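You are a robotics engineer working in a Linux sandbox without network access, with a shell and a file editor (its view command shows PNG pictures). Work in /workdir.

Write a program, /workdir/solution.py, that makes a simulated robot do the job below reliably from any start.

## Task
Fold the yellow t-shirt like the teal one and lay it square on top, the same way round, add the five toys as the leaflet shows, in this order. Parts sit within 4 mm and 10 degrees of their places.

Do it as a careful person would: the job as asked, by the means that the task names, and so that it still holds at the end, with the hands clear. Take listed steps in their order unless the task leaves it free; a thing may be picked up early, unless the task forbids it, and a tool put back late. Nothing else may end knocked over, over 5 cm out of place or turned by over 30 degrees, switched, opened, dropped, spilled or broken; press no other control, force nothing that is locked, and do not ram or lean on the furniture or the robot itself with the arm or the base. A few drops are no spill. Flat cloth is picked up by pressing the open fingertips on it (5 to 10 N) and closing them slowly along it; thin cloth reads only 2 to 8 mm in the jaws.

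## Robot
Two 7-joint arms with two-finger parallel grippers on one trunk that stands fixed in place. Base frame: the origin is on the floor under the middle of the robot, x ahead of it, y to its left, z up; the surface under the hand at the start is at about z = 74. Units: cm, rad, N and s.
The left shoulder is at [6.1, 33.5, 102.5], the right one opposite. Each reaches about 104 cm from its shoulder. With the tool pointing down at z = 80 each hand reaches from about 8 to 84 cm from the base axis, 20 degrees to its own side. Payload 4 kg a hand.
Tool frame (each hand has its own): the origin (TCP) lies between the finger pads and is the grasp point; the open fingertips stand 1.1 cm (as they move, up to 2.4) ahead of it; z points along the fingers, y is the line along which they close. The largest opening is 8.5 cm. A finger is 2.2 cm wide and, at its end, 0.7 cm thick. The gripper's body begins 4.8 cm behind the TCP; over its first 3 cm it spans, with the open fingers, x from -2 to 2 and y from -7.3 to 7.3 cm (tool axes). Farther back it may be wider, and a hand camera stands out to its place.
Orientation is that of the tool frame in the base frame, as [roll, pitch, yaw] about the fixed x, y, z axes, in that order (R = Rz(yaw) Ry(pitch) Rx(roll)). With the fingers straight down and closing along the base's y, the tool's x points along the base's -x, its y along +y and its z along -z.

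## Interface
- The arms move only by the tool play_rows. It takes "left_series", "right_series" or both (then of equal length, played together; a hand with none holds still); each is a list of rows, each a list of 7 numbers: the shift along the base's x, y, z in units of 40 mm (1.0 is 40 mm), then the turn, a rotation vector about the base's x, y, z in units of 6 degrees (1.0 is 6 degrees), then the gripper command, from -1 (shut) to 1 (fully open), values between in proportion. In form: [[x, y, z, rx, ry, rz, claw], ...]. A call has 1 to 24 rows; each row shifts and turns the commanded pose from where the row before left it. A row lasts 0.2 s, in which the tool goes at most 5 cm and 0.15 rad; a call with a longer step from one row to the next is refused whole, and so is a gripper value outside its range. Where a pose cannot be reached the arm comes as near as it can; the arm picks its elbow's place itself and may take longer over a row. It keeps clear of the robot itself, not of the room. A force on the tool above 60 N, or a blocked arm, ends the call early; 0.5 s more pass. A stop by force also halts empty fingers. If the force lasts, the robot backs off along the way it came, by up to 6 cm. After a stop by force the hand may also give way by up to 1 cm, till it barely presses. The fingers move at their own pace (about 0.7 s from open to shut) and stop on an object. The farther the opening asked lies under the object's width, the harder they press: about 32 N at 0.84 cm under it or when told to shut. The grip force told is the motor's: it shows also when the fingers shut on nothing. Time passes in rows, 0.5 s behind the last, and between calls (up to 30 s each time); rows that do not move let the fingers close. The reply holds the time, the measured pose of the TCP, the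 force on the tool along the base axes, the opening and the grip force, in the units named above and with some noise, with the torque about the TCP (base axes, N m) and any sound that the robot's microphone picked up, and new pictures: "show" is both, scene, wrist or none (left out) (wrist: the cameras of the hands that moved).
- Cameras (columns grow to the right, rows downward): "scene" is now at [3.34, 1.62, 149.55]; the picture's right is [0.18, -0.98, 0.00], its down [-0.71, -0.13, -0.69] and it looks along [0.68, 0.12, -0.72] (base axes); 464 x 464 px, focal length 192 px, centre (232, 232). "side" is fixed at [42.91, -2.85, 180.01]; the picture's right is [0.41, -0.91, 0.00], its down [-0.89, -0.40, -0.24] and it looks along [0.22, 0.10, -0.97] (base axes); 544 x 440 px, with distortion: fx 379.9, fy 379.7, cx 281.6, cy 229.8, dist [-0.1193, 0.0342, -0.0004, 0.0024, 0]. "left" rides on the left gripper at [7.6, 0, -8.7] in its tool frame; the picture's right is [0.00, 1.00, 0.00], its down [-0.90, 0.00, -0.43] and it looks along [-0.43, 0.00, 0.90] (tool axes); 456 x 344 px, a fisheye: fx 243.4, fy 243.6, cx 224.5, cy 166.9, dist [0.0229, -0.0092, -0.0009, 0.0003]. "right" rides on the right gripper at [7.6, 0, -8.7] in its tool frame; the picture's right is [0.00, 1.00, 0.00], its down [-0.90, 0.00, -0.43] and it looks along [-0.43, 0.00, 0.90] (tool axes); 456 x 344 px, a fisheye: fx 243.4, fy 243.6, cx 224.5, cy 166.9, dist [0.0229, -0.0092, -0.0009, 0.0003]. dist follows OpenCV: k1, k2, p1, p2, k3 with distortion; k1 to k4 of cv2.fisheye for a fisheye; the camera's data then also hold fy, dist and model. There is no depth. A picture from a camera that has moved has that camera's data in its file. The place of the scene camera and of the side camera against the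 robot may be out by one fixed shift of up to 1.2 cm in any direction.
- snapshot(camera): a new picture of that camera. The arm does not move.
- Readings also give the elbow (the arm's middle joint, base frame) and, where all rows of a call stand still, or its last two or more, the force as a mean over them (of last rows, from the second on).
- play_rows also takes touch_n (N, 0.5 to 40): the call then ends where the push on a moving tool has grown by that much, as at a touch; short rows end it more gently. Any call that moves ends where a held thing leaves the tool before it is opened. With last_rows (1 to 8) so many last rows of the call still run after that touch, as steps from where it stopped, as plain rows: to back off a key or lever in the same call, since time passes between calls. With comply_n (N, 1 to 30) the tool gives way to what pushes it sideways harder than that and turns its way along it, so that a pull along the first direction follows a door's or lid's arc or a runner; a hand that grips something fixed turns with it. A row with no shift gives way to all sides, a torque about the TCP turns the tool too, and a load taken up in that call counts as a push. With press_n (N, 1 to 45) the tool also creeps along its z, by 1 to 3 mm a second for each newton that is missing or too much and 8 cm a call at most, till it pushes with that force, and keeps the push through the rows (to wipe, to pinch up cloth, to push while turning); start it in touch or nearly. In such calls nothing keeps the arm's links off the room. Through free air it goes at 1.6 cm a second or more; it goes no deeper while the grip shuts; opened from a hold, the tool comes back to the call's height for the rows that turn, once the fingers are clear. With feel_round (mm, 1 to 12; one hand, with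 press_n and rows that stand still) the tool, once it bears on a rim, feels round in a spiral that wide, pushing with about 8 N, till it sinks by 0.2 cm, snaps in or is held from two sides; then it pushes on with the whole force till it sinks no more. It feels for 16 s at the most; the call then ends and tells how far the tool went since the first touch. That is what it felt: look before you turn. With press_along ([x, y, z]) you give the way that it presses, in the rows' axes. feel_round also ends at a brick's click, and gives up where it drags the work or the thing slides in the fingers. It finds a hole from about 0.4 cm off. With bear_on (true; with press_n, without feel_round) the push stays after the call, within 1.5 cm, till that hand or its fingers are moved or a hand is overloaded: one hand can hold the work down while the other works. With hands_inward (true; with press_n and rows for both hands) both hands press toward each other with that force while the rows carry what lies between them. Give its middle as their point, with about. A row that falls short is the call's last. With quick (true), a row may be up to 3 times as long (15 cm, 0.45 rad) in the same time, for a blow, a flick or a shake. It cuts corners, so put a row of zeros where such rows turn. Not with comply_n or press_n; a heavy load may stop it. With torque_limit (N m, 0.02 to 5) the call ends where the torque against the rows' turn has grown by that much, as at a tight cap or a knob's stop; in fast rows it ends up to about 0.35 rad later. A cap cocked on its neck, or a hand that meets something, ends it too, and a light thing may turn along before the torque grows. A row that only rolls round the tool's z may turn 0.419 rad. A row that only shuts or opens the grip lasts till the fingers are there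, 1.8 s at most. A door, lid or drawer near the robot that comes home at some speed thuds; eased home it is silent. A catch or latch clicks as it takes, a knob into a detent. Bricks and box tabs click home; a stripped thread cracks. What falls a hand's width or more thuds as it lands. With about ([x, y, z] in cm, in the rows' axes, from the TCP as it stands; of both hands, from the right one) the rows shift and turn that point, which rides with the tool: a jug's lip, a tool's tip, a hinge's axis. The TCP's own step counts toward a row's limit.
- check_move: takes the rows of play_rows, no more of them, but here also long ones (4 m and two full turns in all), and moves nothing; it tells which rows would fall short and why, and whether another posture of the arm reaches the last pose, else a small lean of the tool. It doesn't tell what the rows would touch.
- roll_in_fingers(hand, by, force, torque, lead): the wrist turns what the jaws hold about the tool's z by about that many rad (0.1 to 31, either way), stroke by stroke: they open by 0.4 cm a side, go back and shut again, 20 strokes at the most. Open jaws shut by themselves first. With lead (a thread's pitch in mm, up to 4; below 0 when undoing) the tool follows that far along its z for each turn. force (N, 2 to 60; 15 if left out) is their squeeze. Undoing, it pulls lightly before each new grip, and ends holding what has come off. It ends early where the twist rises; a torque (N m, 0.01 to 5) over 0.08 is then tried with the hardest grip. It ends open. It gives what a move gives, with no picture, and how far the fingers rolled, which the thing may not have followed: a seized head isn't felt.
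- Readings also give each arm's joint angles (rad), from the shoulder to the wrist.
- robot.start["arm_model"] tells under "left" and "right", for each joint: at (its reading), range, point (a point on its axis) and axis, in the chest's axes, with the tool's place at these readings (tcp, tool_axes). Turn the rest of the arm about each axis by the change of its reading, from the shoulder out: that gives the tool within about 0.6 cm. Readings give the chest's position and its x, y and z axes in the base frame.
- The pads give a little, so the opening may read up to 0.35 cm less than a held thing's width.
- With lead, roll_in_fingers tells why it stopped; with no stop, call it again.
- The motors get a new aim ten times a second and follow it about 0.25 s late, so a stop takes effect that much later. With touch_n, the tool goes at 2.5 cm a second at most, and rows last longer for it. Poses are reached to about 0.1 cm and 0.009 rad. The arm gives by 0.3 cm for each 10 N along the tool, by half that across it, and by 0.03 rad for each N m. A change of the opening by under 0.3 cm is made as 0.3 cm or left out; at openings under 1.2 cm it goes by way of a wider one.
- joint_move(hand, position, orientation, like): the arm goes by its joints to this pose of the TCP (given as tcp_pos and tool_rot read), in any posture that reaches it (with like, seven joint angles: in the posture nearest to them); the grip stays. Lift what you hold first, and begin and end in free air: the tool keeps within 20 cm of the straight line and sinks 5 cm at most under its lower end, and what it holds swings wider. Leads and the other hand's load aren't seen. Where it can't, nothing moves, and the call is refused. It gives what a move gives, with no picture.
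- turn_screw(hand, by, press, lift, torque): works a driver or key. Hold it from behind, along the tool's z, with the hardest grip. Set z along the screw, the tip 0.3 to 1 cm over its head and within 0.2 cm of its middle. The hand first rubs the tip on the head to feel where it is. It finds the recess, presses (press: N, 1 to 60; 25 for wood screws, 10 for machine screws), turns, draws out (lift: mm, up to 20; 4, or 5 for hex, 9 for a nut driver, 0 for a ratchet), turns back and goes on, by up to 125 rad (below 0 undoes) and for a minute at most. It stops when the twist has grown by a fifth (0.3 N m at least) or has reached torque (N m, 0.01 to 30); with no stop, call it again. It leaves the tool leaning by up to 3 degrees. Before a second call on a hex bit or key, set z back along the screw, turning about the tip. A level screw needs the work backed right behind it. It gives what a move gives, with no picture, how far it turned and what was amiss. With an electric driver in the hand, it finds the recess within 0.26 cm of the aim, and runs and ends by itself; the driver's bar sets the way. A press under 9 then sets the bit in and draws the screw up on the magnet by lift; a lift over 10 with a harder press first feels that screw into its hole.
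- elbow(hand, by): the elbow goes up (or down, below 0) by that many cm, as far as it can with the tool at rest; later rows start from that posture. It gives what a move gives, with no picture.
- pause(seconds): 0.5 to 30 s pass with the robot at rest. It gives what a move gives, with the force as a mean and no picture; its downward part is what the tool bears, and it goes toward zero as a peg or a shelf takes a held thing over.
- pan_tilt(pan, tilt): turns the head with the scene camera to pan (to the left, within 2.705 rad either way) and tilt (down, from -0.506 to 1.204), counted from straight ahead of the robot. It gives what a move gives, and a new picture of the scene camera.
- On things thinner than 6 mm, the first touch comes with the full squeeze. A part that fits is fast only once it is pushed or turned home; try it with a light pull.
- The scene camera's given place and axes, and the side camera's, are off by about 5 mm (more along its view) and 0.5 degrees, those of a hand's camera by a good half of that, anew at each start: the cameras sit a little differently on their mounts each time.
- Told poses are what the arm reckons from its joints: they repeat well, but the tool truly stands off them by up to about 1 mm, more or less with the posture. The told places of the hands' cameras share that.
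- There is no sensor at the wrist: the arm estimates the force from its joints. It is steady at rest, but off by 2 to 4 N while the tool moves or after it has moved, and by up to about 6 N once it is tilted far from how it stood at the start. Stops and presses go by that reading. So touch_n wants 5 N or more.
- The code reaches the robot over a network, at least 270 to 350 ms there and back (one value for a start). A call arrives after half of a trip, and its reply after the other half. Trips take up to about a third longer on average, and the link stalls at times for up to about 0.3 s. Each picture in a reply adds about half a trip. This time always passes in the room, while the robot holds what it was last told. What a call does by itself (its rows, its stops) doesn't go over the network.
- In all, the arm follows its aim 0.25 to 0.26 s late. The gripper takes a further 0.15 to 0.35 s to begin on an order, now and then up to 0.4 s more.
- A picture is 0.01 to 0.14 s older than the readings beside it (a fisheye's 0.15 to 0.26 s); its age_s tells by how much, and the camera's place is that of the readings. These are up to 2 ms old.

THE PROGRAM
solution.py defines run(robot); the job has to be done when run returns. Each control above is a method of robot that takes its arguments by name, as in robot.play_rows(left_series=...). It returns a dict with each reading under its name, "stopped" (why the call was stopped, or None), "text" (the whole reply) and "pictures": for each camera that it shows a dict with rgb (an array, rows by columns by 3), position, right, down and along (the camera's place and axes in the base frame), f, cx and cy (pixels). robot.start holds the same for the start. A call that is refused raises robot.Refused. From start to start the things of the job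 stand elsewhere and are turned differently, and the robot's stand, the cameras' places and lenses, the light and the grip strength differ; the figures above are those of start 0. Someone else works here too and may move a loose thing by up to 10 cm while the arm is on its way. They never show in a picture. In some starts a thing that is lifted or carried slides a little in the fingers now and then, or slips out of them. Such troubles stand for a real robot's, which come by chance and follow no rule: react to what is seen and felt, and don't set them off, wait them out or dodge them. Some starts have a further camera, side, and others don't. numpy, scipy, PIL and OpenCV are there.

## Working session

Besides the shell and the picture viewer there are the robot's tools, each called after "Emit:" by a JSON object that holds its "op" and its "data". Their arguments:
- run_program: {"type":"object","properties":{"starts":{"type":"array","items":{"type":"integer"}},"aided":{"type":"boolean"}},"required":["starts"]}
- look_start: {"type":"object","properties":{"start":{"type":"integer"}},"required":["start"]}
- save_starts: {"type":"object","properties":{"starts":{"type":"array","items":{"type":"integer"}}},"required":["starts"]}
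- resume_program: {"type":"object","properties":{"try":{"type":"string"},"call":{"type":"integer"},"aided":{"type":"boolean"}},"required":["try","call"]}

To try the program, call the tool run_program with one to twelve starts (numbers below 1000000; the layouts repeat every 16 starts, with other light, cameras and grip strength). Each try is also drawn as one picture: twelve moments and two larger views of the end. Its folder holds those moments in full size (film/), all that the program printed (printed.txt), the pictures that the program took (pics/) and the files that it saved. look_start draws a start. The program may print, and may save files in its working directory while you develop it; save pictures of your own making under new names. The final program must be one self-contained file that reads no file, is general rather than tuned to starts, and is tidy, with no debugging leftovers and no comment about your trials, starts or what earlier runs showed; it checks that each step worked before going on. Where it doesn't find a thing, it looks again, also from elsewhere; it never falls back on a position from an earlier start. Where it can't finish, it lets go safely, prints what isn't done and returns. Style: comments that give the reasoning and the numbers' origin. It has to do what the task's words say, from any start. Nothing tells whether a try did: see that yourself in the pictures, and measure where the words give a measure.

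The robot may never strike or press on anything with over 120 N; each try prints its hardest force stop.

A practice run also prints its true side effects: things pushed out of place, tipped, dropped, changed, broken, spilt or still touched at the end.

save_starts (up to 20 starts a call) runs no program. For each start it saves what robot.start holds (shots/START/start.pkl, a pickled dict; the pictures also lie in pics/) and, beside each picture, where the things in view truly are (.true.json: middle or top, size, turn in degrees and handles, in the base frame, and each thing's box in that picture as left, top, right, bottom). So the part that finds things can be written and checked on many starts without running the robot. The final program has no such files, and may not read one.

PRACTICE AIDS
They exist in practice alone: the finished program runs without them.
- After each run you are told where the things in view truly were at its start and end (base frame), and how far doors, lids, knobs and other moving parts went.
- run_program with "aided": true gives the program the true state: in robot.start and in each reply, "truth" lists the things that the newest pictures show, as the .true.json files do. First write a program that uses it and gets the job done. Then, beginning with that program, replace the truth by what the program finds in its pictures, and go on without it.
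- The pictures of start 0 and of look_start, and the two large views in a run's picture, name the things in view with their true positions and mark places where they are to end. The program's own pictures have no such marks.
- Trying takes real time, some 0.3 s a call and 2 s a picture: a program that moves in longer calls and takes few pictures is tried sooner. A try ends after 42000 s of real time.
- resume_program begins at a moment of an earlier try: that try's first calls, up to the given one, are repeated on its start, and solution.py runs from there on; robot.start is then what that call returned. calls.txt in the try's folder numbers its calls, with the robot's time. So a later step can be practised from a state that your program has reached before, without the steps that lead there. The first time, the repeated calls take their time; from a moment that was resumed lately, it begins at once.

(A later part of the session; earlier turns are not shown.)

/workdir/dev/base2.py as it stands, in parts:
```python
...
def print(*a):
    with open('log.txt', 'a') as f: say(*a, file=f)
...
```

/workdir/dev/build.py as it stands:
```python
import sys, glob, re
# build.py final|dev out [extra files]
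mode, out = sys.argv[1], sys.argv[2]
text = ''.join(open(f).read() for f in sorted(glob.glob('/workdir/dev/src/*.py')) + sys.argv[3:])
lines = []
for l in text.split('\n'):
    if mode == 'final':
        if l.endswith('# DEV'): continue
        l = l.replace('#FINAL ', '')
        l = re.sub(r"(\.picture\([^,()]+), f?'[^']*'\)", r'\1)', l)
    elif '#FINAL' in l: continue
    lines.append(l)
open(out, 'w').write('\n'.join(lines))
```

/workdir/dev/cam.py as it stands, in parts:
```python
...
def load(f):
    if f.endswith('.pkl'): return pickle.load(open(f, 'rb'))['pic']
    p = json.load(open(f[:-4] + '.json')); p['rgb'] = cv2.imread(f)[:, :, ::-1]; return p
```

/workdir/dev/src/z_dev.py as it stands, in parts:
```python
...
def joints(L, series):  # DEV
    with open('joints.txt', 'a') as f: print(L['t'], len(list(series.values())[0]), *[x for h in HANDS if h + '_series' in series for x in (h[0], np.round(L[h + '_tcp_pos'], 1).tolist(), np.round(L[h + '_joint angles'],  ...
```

```bash
cd /workdir; for k in 1 4; do echo == $k; grep -E "ROWS|heading|short|stopped|pitch" runs/009_start$k/log.txt; t=$(grep ROWS runs/009_start$k/log.txt | awk '{print $2}'); awk -v t=$t '$1>=t-12 && $1<t+22' runs/009_start$k/joints.txt; done; for k in 0 5 11 12 13 14; do echo == $k; grep -E "ROWS|heading|short|stopped|pitch" runs/009_start$k/log.txt; done
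```

```text
== 1
1 {'heading': 30, 'lean': 50, 'gap': 4.0, 'inset': 4.5, 'lean3': 40, 'gap3': 5.5, 'press': 10, 'pat': 0, 'sweep': 3, 'x': 42, 'rel': 1.5, 'roll': 0, 'wide': 0, 'steep': 1, 'old': 1}
heading 30
ROWS 64.0
pitch 20
55.7 9 l [80.7, 36.8, 86.7] [-0.14, 0.98, -0.21, 0.95, 0.2, 0.88, -0.04] [40.0, 39.0, 126.0] [0.9, 0.1, 0.1] 
62.5 10 r [43.2, 36.3, 86.4] [1.68, 1.11, 0.84, 1.27, -0.22, 0.31, -0.75] [3.0, 5.0, 121.0] [0.5, -1.7, 0.5] 
64.0 3 l [80.7, 36.8, 77.9] [-0.14, 1.08, -0.19, 1.01, 0.21, 0.72, -0.06] [43.0, 39.0, 122.0] [0.3, 0.4, -0.6] r [43.2, 36.3, 77.6] [1.67, 1.27, 0.83, 1.27, -0.27, 0.2, -0.82] [3.0, 7.0, 115.0] [1.3, -1.5, 0.6] 
65.8 1 l [80.8, 34.9, 79.1] [-0.1, 1.07, -0.18, 1.0, 0.2, 0.74, -0.09] [42.0, 37.0, 123.0] [-0.5, -0.4, 0.0] r [43.2, 34.2, 79.0] [1.68, 1.21, 0.82, 1.36, -0.25, 0.16, -0.79] [2.0, 6.0, 117.0] [1.7, -1.1, 0.5] 
66.9 1 l [80.7, 32.8, 80.6] [-0.07, 1.04, -0.17, 1.0, 0.2, 0.76, -0.12] [42.0, 36.0, 124.0] [-0.3, 0.8, 1.6] r [43.2, 32.2, 80.4] [1.69, 1.16, 0.81, 1.45, -0.24, 0.11, -0.76] [2.0, 6.0, 119.0] [2.3, -1.2, 0.2] 
69.4 1 l [80.7, 30.9, 82.0] [-0.04, 1.03, -0.16, 0.99, 0.2, 0.79, -0.14] [42.0, 35.0, 124.0] [-0.4, 0.8, 1.0] r [43.2, 30.2, 81.8] [1.67, 1.09, 0.76, 1.52, 0.25, 0.07, -1.18] [3.0, 4.0, 122.0] [1.9, -2.3, -0.2] 
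76.5 13 l [80.7, 16.8, 95.5] [0.22, 0.98, -0.12, 0.64, 0.2, 1.2, -0.3] [40.0, 26.0, 126.0] [-0.7, 0.9, -0.4] r [43.8, 11.2, 92.0] [1.02, 0.52, -0.08, 2.1, 2.1, 0.52, -2.52] [17.0, -15.0, 139.0] [0.5, -1.7, 0.5] 
82.2 18 l [80.7, 34.2, 78.3] [-0.1, 1.08, -0.19, 1.01, 0.23, 0.72, -0.11] [43.0, 37.0, 122.0] [-0.1, 1.5, -0.5] r [43.2, 33.8, 77.9] [1.23, 1.09, -0.08, 1.35, 1.65, 0.6, -2.14] [19.0, 2.0, 122.0] [0.3, -1.0, 0.1] 
85.1 7 l [80.7, 37.2, 85.8] [-0.15, 0.99, -0.22, 0.95, 0.2, 0.87, -0.04] [41.0, 39.0, 126.0] [-0.2, 0.3, 1.0] r [43.2, 36.8, 85.4] [1.2, 1.02, -0.18, 1.22, 1.41, 0.69, -1.8] [19.0, 0.0, 125.0] [1.5, -0.1, 0.6] 
== 4
4 {'heading': 25, 'lean': 50, 'gap': 4.0, 'inset': 4.5, 'lean3': 40, 'gap3': 5.5, 'press': 10, 'pat': 0, 'sweep': 3, 'x': 42, 'rel': 1.5, 'roll': 0, 'wide': 0, 'steep': 1, 'old': 1}
heading 25
ROWS 61.2
pitch 20
50.6 10 l [58.1, 30.1, 104.9] [-0.11, 0.24, -0.22, 1.67, 0.14, 0.8, -0.18] [16.0, 35.0, 143.0] [-0.9, 0.0, -0.1] 
53.9 9 l [80.8, 36.5, 86.7] [-0.12, 0.98, -0.17, 0.95, 0.16, 0.88, -0.02] [40.0, 38.0, 126.0] [0.7, 0.9, 0.0] 
59.1 10 r [43.2, 36.1, 86.4] [1.21, 1.03, -0.22, 1.18, -1.76, -0.79, 1.33] [19.0, 0.0, 124.0] [1.6, 1.4, 0.1] 
61.2 3 l [80.7, 36.4, 78.0] [-0.13, 1.08, -0.18, 1.01, 0.2, 0.71, -0.07] [43.0, 38.0, 122.0] [-2.7, 0.1, -0.4] r [43.2, 36.0, 77.8] [1.24, 1.16, -0.15, 1.19, -1.64, -0.73, 1.14] [19.0, 3.0, 119.0] [1.0, 1.5, -1.0] 
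63.0 1 l [80.7, 34.5, 79.4] [-0.09, 1.06, -0.17, 1.01, 0.2, 0.74, -0.09] [42.0, 37.0, 123.0] [-1.9, -0.6, 0.7] r [43.1, 34.1, 79.1] [1.23, 1.1, -0.14, 1.28, -1.61, -0.72, 1.08] [19.0, 2.0, 122.0] [2.6, 1.4, 0.7] 
63.9 1 l [80.7, 32.6, 80.7] [-0.06, 1.04, -0.16, 1.0, 0.2, 0.77, -0.13] [42.0, 36.0, 124.0] [-2.2, 0.3, 0.5] r [43.1, 32.0, 80.5] [1.22, 1.04, -0.13, 1.38, -1.57, -0.7, 1.02] [19.0, 1.0, 124.0] [0.9, 2.5, -0.9] 
65.6 1 l [80.7, 30.6, 82.2] [-0.02, 1.02, -0.15, 0.99, 0.2, 0.79, -0.15] [42.0, 34.0, 124.0] [-0.5, 0.7, 0.8] r [43.1, 30.0, 81.9] [1.21, 0.99, -0.12, 1.46, -1.54, -0.69, 0.99] [19.0, -0.0, 126.0] [1.6, 0.9, -0.1] 
69.2 13 l [80.8, 16.4, 95.6] [0.22, 0.98, -0.11, 0.63, 0.2, 1.2, -0.3] [40.0, 26.0, 126.0] [-1.7, 1.2, 0.5] r [43.7, 11.0, 91.9] [1.04, 0.54, -0.12, 2.06, -1.24, -0.6, 0.73] [17.0, -15.0, 139.0] [2.6, 1.3, -2.5] 
74.7 18 l [80.8, 33.9, 78.2] [-0.09, 1.08, -0.18, 1.01, 0.22, 0.72, -0.1] [43.0, 37.0, 123.0] [0.4, 1.5, 1.2] r [43.4, 33.4, 78.0] [1.22, 1.12, -0.14, 1.3, -1.56, -0.71, 1.03] [19.0, 2.0, 121.0] [3.1, 1.2, 0.7] 
78.0 7 l [80.8, 36.9, 85.6] [-0.15, 1.0, -0.21, 0.95, 0.19, 0.87, -0.04] [41.0, 39.0, 126.0] [-0.6, 1.5, 1.0] r [43.3, 36.4, 85.4] [1.2, 1.05, -0.24, 1.17, -1.73, -0.81, 1.32] [20.0, 1.0, 124.0] [1.0, 1.3, 0.0] 
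81.2 10 r [43.5, 3.0, 96.3] [-0.34, 0.63, -1.11, 2.16, -0.02, -0.04, 0.78] [29.0, -42.0, 137.0] [4.2, 0.5, 1.1] 
== 0
0 {'heading': 15, 'lean': 48, 'gap': 4.0, 'inset': 4.5, 'lean3': 40, 'gap3': 5.5, 'press': 10, 'pat': 0, 'sweep': 3, 'x': 46.5, 'rel': 5, 'roll': 40, 'wide': 0, 'steep': 1}
heading 25
ROWS 67.2
pitch 40
== 5
5 {'heading': 15, 'lean': 48, 'gap': 4.0, 'inset': 4.5, 'lean3': 40, 'gap3': 5.5, 'press': 10, 'pat': 0, 'sweep': 3, 'x': 46.5, 'rel': 1.5, 'roll': 0, 'wide': 0, 'steep': 1}
heading 15
ROWS 60.5
pitch 30
== 11
11 {'heading': 15, 'lean': 48, 'gap': 4.0, 'inset': 5.5, 'lean3': 45, 'gap3': 5.5, 'press': 10, 'pat': 0, 'sweep': 3, 'x': 46.5, 'rel': 1.5, 'roll': 0, 'wide': 0, 'steep': 1}
heading 15
ROWS 59.1
pitch 40
== 12
12 {'heading': 15, 'lean': 48, 'gap': 4.0, 'inset': 4.5, 'lean3': 40, 'gap3': 5.5, 'press': 10, 'pat': 0, 'sweep': 3, 'x': 46.5, 'rel': 1.5, 'roll': 0, 'wide': 0, 'steep': 1}
heading 25
ROWS 61.3
pitch 10
== 13
13 {'heading': 15, 'lean': 48, 'gap': 4.0, 'inset': 5.5, 'lean3': 45, 'gap3': 5.5, 'press': 10, 'pat': 0, 'sweep': 3, 'x': 46.5, 'rel': 5, 'roll': 40, 'wide': 0, 'steep': 1}
heading 35
ROWS 61.9
pitch 10
== 14
14 {'heading': 15, 'lean': 48, 'gap': 4.0, 'inset': 4.5, 'lean3': 40, 'gap3': 5.5, 'press': 10, 'pat': 0, 'sweep': 3, 'x': 46.5, 'rel': 1.5, 'roll': 0, 'wide': 0, 'steep': 1}
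heading 15
ROWS 59.6
pitch 10
```

```bash
cd /workdir && cat > dev/jr.py <<'E'
import sys,re,ast
for k in sys.argv[2:]:
    print('==',k)
    for l in open(f'runs/{sys.argv[1]}_start{k}/joints.txt'):
        m=re.search(r' r (\[.*?\]) (\[.*?\]) (\[.*?\])',l)
        if m: print(l.split()[0],l.split()[1],m.group(1),m.group(2),m.group(3))
E
python dev/jr.py 009 0 12 5
```

```text
== 0
21.2 2 [60.2, -4.4, 99.2] [0.32, 0.48, -0.3, 1.56, 0.38, 0.67, -0.46] [24.0, -27.0, 140.0]
24.7 8 [49.6, 3.5, 96.4] [-0.33, 0.74, -1.09, 1.98, 0.47, 0.09, 0.39] [32.0, -43.0, 134.0]
33.4 8 [57.2, 25.4, 86.4] [0.18, 1.29, -1.1, 1.17, 0.57, 0.49, 0.69] [46.0, -27.0, 115.0]
35.1 3 [57.2, 25.4, 77.7] [0.19, 1.43, -1.07, 1.16, 0.61, 0.4, 0.77] [47.0, -26.0, 109.0]
39.3 13 [50.4, 9.5, 98.2] [-0.29, 0.93, -1.22, 1.8, 0.46, 0.23, 0.57] [38.0, -43.0, 128.0]
45.8 21 [50.2, 38.7, 77.9] [0.64, 1.26, -0.56, 1.2, 0.33, -0.09, 0.37] [39.0, -10.0, 116.0]
49.2 7 [50.3, 41.2, 85.4] [0.68, 1.17, -0.56, 1.11, 0.3, 0.06, 0.33] [36.0, -9.0, 119.0]
52.7 12 [49.7, 3.4, 96.5] [-0.34, 0.74, -1.09, 1.98, 0.43, 0.09, 0.42] [32.0, -43.0, 134.0]
65.0 10 [49.2, 36.6, 86.4] [1.62, 1.27, 1.13, 1.07, -0.74, 0.56, -0.46] [5.0, 7.0, 114.0]
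67.2 3 [49.3, 36.5, 77.7] [1.61, 1.4, 1.07, 1.06, -0.76, 0.44, -0.51] [5.0, 8.0, 109.0]
68.5 1 [49.3, 36.5, 78.9] [1.61, 1.37, 1.07, 1.07, -0.75, 0.45, -0.5] [5.0, 8.0, 110.0]
69.8 1 [49.3, 36.6, 80.1] [1.61, 1.36, 1.08, 1.07, -0.74, 0.47, -0.5] [5.0, 8.0, 111.0]
74.3 14 [49.8, 11.6, 92.0] [1.43, 0.64, 0.66, 1.94, -0.61, -0.08, 0.04] [10.0, -8.0, 136.0]
79.4 18 [49.3, 34.0, 77.9] [1.63, 1.36, 1.05, 1.19, -0.86, 0.37, -0.37] [4.0, 8.0, 111.0]
82.2 7 [49.3, 37.0, 85.4] [1.62, 1.3, 1.15, 1.04, -0.78, 0.57, -0.46] [5.0, 8.0, 113.0]
86.0 10 [49.7, 3.4, 96.3] [-0.34, 0.74, -1.09, 1.98, 0.48, 0.08, 0.37] [32.0, -43.0, 134.0]
96.0 2 [61.1, -3.4, 99.2] [0.35, 0.51, -0.29, 1.51, 0.38, 0.69, -0.45] [25.0, -27.0, 139.0]
104.1 10 [67.5, 22.7, 86.5] [0.35, 1.37, -1.0, 0.48, 0.37, 1.04, 1.0] [45.0, -20.0, 111.0]
105.6 3 [67.6, 22.8, 77.9] [0.33, 1.48, -0.99, 0.54, 0.37, 0.9, 1.08] [46.0, -20.0, 107.0]
109.4 11 [65.6, 22.7, 103.8] [0.46, 0.76, -0.46, 1.3, 0.7, 0.18, 0.61] [32.0, -21.0, 133.0]
113.7 13 [75.5, -6.8, 103.8] [-0.44, 0.99, -1.22, 1.39, 0.72, 0.39, 1.24] [37.0, -49.0, 126.0]
119.6 18 [54.6, -7.0, 80.5] [-0.17, 0.94, -0.48, 2.21, 0.52, -0.66, 1.3] [39.0, -39.0, 128.0]
122.4 7 [51.1, -7.0, 90.0] [-0.26, 0.65, -0.63, 2.3, 0.52, -0.5, 1.14] [30.0, -40.0, 136.0]
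126.6 14 [61.3, -2.0, 97.6] [1.29, 0.82, 1.24, 1.47, -0.77, 0.9, -0.03] [16.0, -3.0, 131.0]
129.8 8 [55.3, -2.0, 97.8] [1.45, 0.75, 1.29, 1.62, -0.72, 0.86, -0.06] [10.0, -4.0, 133.0]
== 12
21.0 2 [45.6, -3.8, 99.2] [0.58, 0.23, -0.2, 1.92, 0.44, 0.59, -0.74] [14.0, -28.0, 144.0]
24.1 8 [48.2, 3.2, 96.5] [-0.35, 0.71, -1.1, 2.02, 0.44, 0.06, 0.39] [31.0, -43.0, 135.0]
32.1 9 [35.3, 29.1, 86.4] [0.55, 0.9, -0.64, 1.74, 0.34, -0.12, 0.37] [34.0, -16.0, 129.0]
33.7 3 [35.2, 29.0, 77.6] [0.61, 1.06, -0.52, 1.75, 0.4, -0.3, 0.35] [36.0, -12.0, 123.0]
37.9 16 [49.0, 9.2, 98.4] [-0.3, 0.92, -1.25, 1.84, 0.61, 0.21, 0.41] [37.0, -44.0, 128.0]
43.4 21 [48.6, 38.6, 77.6] [0.67, 1.24, -0.51, 1.24, 0.43, -0.14, 0.23] [38.0, -9.0, 116.0]
46.2 7 [48.7, 41.1, 85.2] [0.7, 1.15, -0.55, 1.17, 0.4, 0.02, 0.2] [36.0, -9.0, 120.0]
49.6 12 [48.1, 3.3, 96.4] [-0.34, 0.71, -1.1, 2.03, 0.56, 0.05, 0.26] [31.0, -43.0, 135.0]
59.8 10 [47.8, 36.4, 86.4] [1.66, 1.28, 1.16, 1.1, -0.78, 0.56, -0.44] [3.0, 7.0, 114.0]
61.3 3 [47.7, 36.3, 77.7] [1.65, 1.4, 1.1, 1.11, -0.81, 0.44, -0.49] [3.0, 8.0, 109.0]
63.1 1 [47.7, 36.3, 78.8] [1.65, 1.38, 1.1, 1.11, -0.8, 0.46, -0.48] [3.0, 8.0, 110.0]
64.2 1 [47.7, 36.2, 80.0] [1.66, 1.36, 1.1, 1.12, -0.79, 0.47, -0.48] [3.0, 8.0, 111.0]
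68.4 14 [48.3, 11.4, 92.0] [1.5, 0.64, 0.71, 1.97, -0.53, -0.08, -0.08] [8.0, -8.0, 136.0]
73.4 18 [47.9, 33.8, 77.8] [1.65, 1.33, 1.0, 1.22, -0.74, 0.34, -0.47] [3.0, 8.0, 112.0]
76.8 7 [47.8, 36.8, 85.4] [1.64, 1.27, 1.09, 1.08, -0.67, 0.53, -0.53] [4.0, 7.0, 114.0]
80.7 10 [48.2, 3.3, 96.3] [-0.34, 0.72, -1.1, 2.02, 0.59, 0.06, 0.24] [31.0, -43.0, 135.0]
91.0 2 [45.8, -3.6, 99.2] [0.6, 0.23, -0.18, 1.91, 0.43, 0.59, -0.73] [14.0, -28.0, 144.0]
99.1 11 [65.9, 22.6, 86.6] [0.34, 1.34, -1.0, 0.57, 0.4, 1.01, 0.96] [45.0, -20.0, 113.0]
100.7 3 [66.0, 22.5, 77.9] [0.32, 1.44, -0.97, 0.63, 0.41, 0.86, 1.0] [46.0, -21.0, 108.0]
104.0 11 [64.2, 22.7, 103.8] [0.49, 0.73, -0.4, 1.34, 0.72, 0.14, 0.54] [31.0, -20.0, 134.0]
107.9 12 [59.9, -7.1, 103.8] [-0.63, 0.69, -1.21, 1.93, 0.94, 0.07, 0.8] [27.0, -49.0, 135.0]
113.8 18 [40.1, -7.2, 81.1] [-0.34, 0.84, -0.75, 2.31, 0.87, -0.18, 0.62] [35.0, -44.0, 131.0]
116.7 7 [36.6, -7.2, 90.4] [-0.65, 0.73, -1.26, 2.34, 0.82, 0.13, 0.48] [27.0, -50.0, 134.0]
120.6 13 [45.6, -2.2, 97.7] [1.32, 0.35, 0.58, 1.84, 0.26, 0.66, -0.98] [10.0, -19.0, 142.0]
124.2 8 [39.7, -2.2, 97.7] [1.5, 0.28, 0.61, 1.95, 0.37, 0.69, -1.19] [7.0, -21.0, 143.0]
== 5
18.1 2 [56.1, -14.4, 99.2] [0.1, 0.31, -0.34, 1.82, 0.24, 0.55, -0.21] [19.0, -32.0, 143.0]
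21.2 8 [48.1, -6.9, 96.4] [-0.71, 0.78, -1.26, 2.1, 0.14, 0.18, 0.87] [27.0, -53.0, 133.0]
29.6 9 [53.4, 19.0, 86.3] [0.05, 1.18, -1.02, 1.41, 0.28, 0.41, 0.97] [45.0, -32.0, 119.0]
31.9 3 [53.4, 18.9, 77.8] [0.06, 1.34, -0.98, 1.41, 0.34, 0.3, 1.04] [47.0, -31.0, 113.0]
35.7 14 [48.9, -0.8, 98.3] [-0.59, 0.92, -1.31, 1.95, 0.19, 0.28, 0.94] [33.0, -52.0, 128.0]
41.5 21 [48.8, 28.5, 77.7] [0.39, 1.22, -0.72, 1.56, 0.1, -0.26, 0.78] [43.0, -19.0, 117.0]
43.9 7 [48.8, 30.9, 85.2] [0.45, 1.07, -0.68, 1.51, 0.02, -0.13, 0.71] [39.0, -18.0, 123.0]
47.9 12 [48.2, -6.8, 96.4] [-0.7, 0.78, -1.26, 2.1, 0.15, 0.18, 0.86] [27.0, -53.0, 133.0]
58.9 10 [47.8, 26.3, 86.5] [1.15, 0.92, -0.12, 1.38, -1.81, -0.77, 1.21] [20.0, -3.0, 128.0]
60.5 3 [47.6, 26.5, 77.7] [1.19, 1.07, -0.06, 1.38, -1.68, -0.7, 1.0] [20.0, 1.0, 123.0]
62.3 1 [47.6, 26.6, 78.8] [1.18, 1.06, -0.07, 1.38, -1.7, -0.72, 1.03] [20.0, 1.0, 123.0]
63.5 1 [47.5, 26.6, 80.1] [1.18, 1.03, -0.08, 1.38, -1.72, -0.72, 1.06] [20.0, 0.0, 124.0]
67.3 14 [48.2, 1.5, 91.9] [0.96, 0.48, 0.01, 2.15, -1.23, -0.52, 0.68] [17.0, -17.0, 140.0]
73.0 18 [47.8, 23.8, 78.0] [1.17, 1.03, -0.06, 1.48, -1.6, -0.68, 0.9] [21.0, -0.0, 124.0]
76.4 7 [47.7, 26.9, 85.4] [1.14, 0.95, -0.16, 1.36, -1.79, -0.78, 1.19] [21.0, -2.0, 127.0]
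80.7 10 [48.2, -6.7, 96.4] [-0.7, 0.77, -1.26, 2.1, 0.14, 0.18, 0.87] [27.0, -52.0, 133.0]
91.1 2 [56.1, -13.6, 99.2] [0.08, 0.33, -0.38, 1.8, 0.28, 0.56, -0.26] [19.0, -32.0, 142.0]
98.8 10 [66.0, 12.5, 86.6] [0.08, 1.25, -1.01, 0.92, 0.38, 0.89, 0.99] [46.0, -31.0, 116.0]
101.0 3 [65.9, 12.6, 77.8] [0.08, 1.38, -0.99, 0.95, 0.41, 0.77, 1.05] [47.0, -31.0, 111.0]
104.0 11 [64.2, 12.5, 103.8] [0.2, 0.64, -0.58, 1.57, 0.6, 0.05, 0.78] [31.0, -29.0, 136.0]
108.2 13 [70.3, -17.2, 103.7] [-0.77, 1.01, -1.39, 1.61, 0.73, 0.41, 1.33] [31.0, -58.0, 125.0]
113.3 18 [49.6, -17.2, 80.8] [-0.66, 0.96, -0.76, 2.27, 0.75, -0.29, 1.26] [32.0, -55.0, 127.0]
117.0 7 [46.0, -17.2, 90.2] [-0.92, 0.79, -1.13, 2.34, 0.77, -0.06, 1.08] [23.0, -57.0, 133.0]
121.7 14 [56.0, -12.4, 97.7] [1.17, 0.45, 0.91, 1.81, -0.3, 0.59, -0.17] [14.0, -16.0, 140.0]
125.6 8 [50.1, -12.2, 97.8] [1.39, 0.36, 1.03, 1.96, -0.19, 0.56, -0.32] [10.0, -18.0, 142.0]
```

```bash
cd /workdir && cat dev/rep.py dev/stage.py; grep -h "TRUTH end" runs/008_start*/log.txt; python dev/rep.py 008 end; python - <<'E'
import pickle,glob
for f in sorted(glob.glob('runs/008_start0/*end_right.pkl')):
    for t in pickle.load(open(f,'rb'))['truth']: 
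        if 'shirt' in t['name']: print(t)
E
```

```text
import sys,glob,re,numpy as np
np.set_printoptions(precision=1,suppress=True,linewidth=200)
for d in sorted(glob.glob(f'runs/{sys.argv[1]}_start*'), key=lambda d: int(d.split('start')[1])):
    L=open(d+'/log.txt').read(); b=np.array([float(x) for x in re.search(r'bench \[([^\]]*)\]',L).group(1).split()])
    for tag in sys.argv[2:]:
        m=re.search(r'TRUTH '+tag+r' yellow t-shirt (.*)',L)
        if not m: continue
        t=eval(m.group(1)); o=b
        if tag=='end':
            c=np.array([float(x) for x in re.findall(r'pile \[([^\]]*)\]',L)[-1].split()]); o=np.array([round((c[0] + .1) / 5) * 5 - .1, round((c[1] + 2.3) / 5) * 5 - 2.3,76.5])
        print(f"{d.split('start')[1]:>3} {tag:5} top {t['top_z']-o[2]:.1f} open {t['lies_open']} neck",np.array(t['neck'])-o,'corners',*(np.array(t['own_corners'])-o))
import sys, glob, re, pickle; sys.path.insert(0, 'dev')
from cam import *
# stage.py run pattern kind cols [starts]
run, pat, kind, cols = sys.argv[1], sys.argv[2], sys.argv[3], int(sys.argv[4])
ims = []
dirs = sorted(glob.glob(f'runs/{run}_start*'), key=lambda d: int(d.split('start')[1]))
if len(sys.argv) > 5: dirs = [d for d in dirs if d.split('start')[1] in sys.argv[5:]]
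def vec(d, key, last=False):
    m = re.findall(key + r' \[([^\]]*)\]', open(d + '/log.txt').read()); return np.array([float(x) for x in m[-1 if last else 0].split()])
for d in dirs:
    fs = sorted(glob.glob(f'{d}/s*_{pat}.pkl'))
    for f in fs[:1] if kind == 'table' else fs:
        p = load(f)
        if kind == 'pile':
            c = vec(d, 'pile', True); c = np.array([round((c[0] + .1) / 5) * 5 - .1, round((c[1] + 2.3) / 5) * 5 - 2.3])
            im = ortho(p, c, 0, (-16, 16), (-15, 15), 78.5, 10, grid=False)
            cv2.rectangle(im, (int((15-9.45)*10), int((16-11.45)*10)), (int((15+9.45)*10), int((16+11.45)*10)), (255, 255, 255), 1)
        elif kind == 'table':
            im = ortho(p, vec(d, 'bench'), 0, (-6, 47), (-8, 34 if 'flip' in pat else 24), 74.8, 7)
        else:
            im = p['rgb'][:, :, ::-1].copy()
            if kind != 'raw':
                a = [int(x) for x in kind.split(',')]; im = cv2.resize(im[a[1]:a[3], a[0]:a[2]], None, fx=400/(a[2]-a[0]), fy=400/(a[2]-a[0]), interpolation=cv2.INTER_CUBIC)
        cv2.putText(im, d.split('start')[1] + ' ' + f.split('/')[-1][:-4], (20, 16), 0, 0.5, (0, 0, 255), 1); ims.append(im)
Hh = max(i.shape[0] for i in ims); W = max(i.shape[1] for i in ims)
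o = np.zeros(((len(ims) + cols - 1) // cols * Hh, cols * W, 3), np.uint8)
for k, i in enumerate(ims): o[k//cols*Hh:k//cols*Hh+i.shape[0], k%cols*W:k%cols*W+i.shape[1]] = i
cv2.imwrite(f"view/{pat.replace('*','')}.png", o)
   TRUTH end yellow t-shirt {'centre': [63.8, -2.0, 77.9], 'top_z': 80.7, 'own_corners': [[71.5, 2.0, 77.7], [74.2, -7.1, 77.1], [68.0, 1.6, 78.1], [71.0, -4.6, 77.0]], 'lies_open': 0.27, 'neck': [74.9, -3.3, 76.9]}
   TRUTH end yellow t-shirt {'centre': [63.8, -17.6, 77.9], 'top_z': 80.4, 'own_corners': [[70.5, -15.4, 77.7], [72.5, -21.3, 76.6], [68.1, -13.9, 78.2], [71.6, -19.8, 77.2]], 'lies_open': 0.29, 'neck': [75.5, -19.2, 76.6]}
   TRUTH end yellow t-shirt {'centre': [58.9, -3.5, 78.2], 'top_z': 81.2, 'own_corners': [[61.1, 0.1, 77.7], [66.2, -7.6, 76.6], [67.3, -1.8, 76.6], [67.4, -1.4, 77.9]], 'lies_open': 0.32, 'neck': [71.5, -4.1, 75.9]}
   TRUTH end yellow t-shirt {'centre': [58.2, -11.6, 78.2], 'top_z': 80.7, 'own_corners': [[64.1, -5.7, 76.7], [67.2, -16.0, 76.6], [64.1, -13.1, 78.6], [65.5, -12.7, 77.8]], 'lies_open': 0.29, 'neck': [70.0, -12.3, 76.6]}
   TRUTH end yellow t-shirt {'centre': [59.4, -7.5, 77.9], 'top_z': 80.3, 'own_corners': [[66.3, -4.3, 76.8], [66.2, -9.3, 76.6], [66.8, -10.0, 77.9], [64.2, -10.3, 78.9]], 'lies_open': 0.28, 'neck': [71.1, -7.2, 76.7]}
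  0 end   top 4.2 open 0.27 neck [10.  -1.   0.4] corners [6.6 4.3 1.2] [ 9.3 -4.8  0.6] [3.1 3.9 1.6] [ 6.1 -2.3  0.5]
  2 end   top 4.7 open 0.32 neck [11.6 -1.8 -0.6] corners [1.2 2.4 1.2] [ 6.3 -5.3  0.1] [7.4 0.5 0.1] [7.5 0.9 1.4]
  8 end   top 4.2 open 0.29 neck [10.1  0.   0.1] corners [4.2 6.6 0.2] [ 7.3 -3.7  0.1] [ 4.2 -0.8  2.1] [ 5.6 -0.4  1.3]
  9 end   top 3.8 open 0.28 neck [11.2  0.1  0.2] corners [6.4 3.  0.3] [ 6.3 -2.   0.1] [ 6.9 -2.7  1.4] [ 4.3 -3.   2.4]
 11 end   top 3.9 open 0.29 neck [10.6 -1.9  0.1] corners [5.6 1.9 1.2] [ 7.6 -4.   0.1] [3.2 3.4 1.7] [ 6.7 -2.5  0.7]
{'name': 'yellow t-shirt', 'centre': [63.8, -2.0, 77.9], 'corners': [[54.2, -10.2, 77.9], [73.7, -12.1, 78.1], [73.4, 8.1, 77.0], [54.5, 6.5, 79.0]], 'top_z': 80.7, 'own_corners': [[71.5, 2.0, 77.7], [74.2, -7.1, 77.1], [68.0, 1.6, 78.1], [71.0, -4.6, 77.0]], 'lies_open': 0.27, 'neck': [74.9, -3.3, 76.9]}
{'name': 'folded teal t-shirt', 'centre': [64.9, -2.3, 75.4], 'size': [18.9, 22.9, 2.1], 'yaw': -90.0, 'tilt': 0, 'foot_top_z': [74.4, 76.5]}
```

```bash
cd /workdir && python dev/stage.py 008 end_right pile 5; ls view | head -50
```

```text
a.png
b.png
end_right.png
flip_left.png
side0.png
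side1.png
side2.png
side3.png
tuck_left.png
```

View /workdir/view/end_right.png

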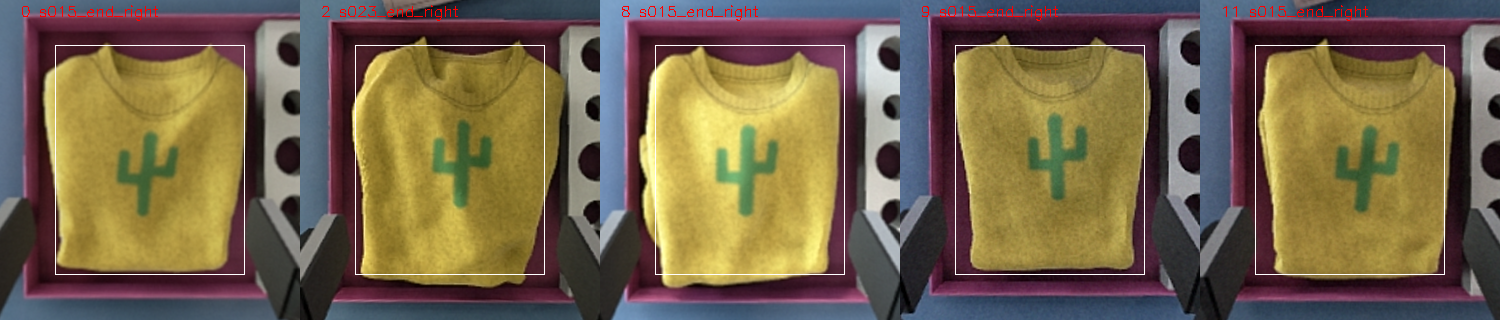

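```bash
cd /workdir && cat > dev/x_var.py <<'E'
VARIANTS = {0: dict(), 1: dict(inset=3.5, steep=2), 4: dict(inset=5.5, lean3=45, wide=1.5), 5: dict(steep=2, rel=5),
            7: dict(wide=1.5, inset=3.5), 8: dict(rel=5, roll=40, inset=5.5, lean3=45, steep=2), 9: dict(rel=5, wide=-1.5), 11: dict(heading=5, lean=45, roll=40, inset=3.5),
            12: dict(steep=2, inset=5.5, lean3=40), 13: dict(roll=40, rel=5), 14: dict(press=7, inset=3.5, wide=-1.5), 15: dict(heading=25, steep=2, wide=1.5)}
E
python dev/build.py dev solution.py dev/x_fold.py dev/x_var.py && python dev/mock.py | tail -5
```

```text
hang t=81.2 real=1 l [ 62.4  23.1 102. ] 0.6 0.1 r [ 62.9  13.1 102. ] 0.6 0.1
pitch 30
laid t=88.60000000000001 real=1 l [51.3 -2.  78.6] 0.6 0.1 r [ 51.3 -12.1  78.6] 0.6 0.1
   TRUTH end yellow t-shirt {'centre': [73.8, 36.0, 74.2], 'top_z': 74.8, 'own_corners': [[50.2, 20.0, 74.2], [51.1, 53.3, 74.2], [86.0, 60.9, 74.3], [84.5, 10.5, 74.3]], 'lies_open': 1.0, 'neck': [94.1, 35.4, 74.2]}
```

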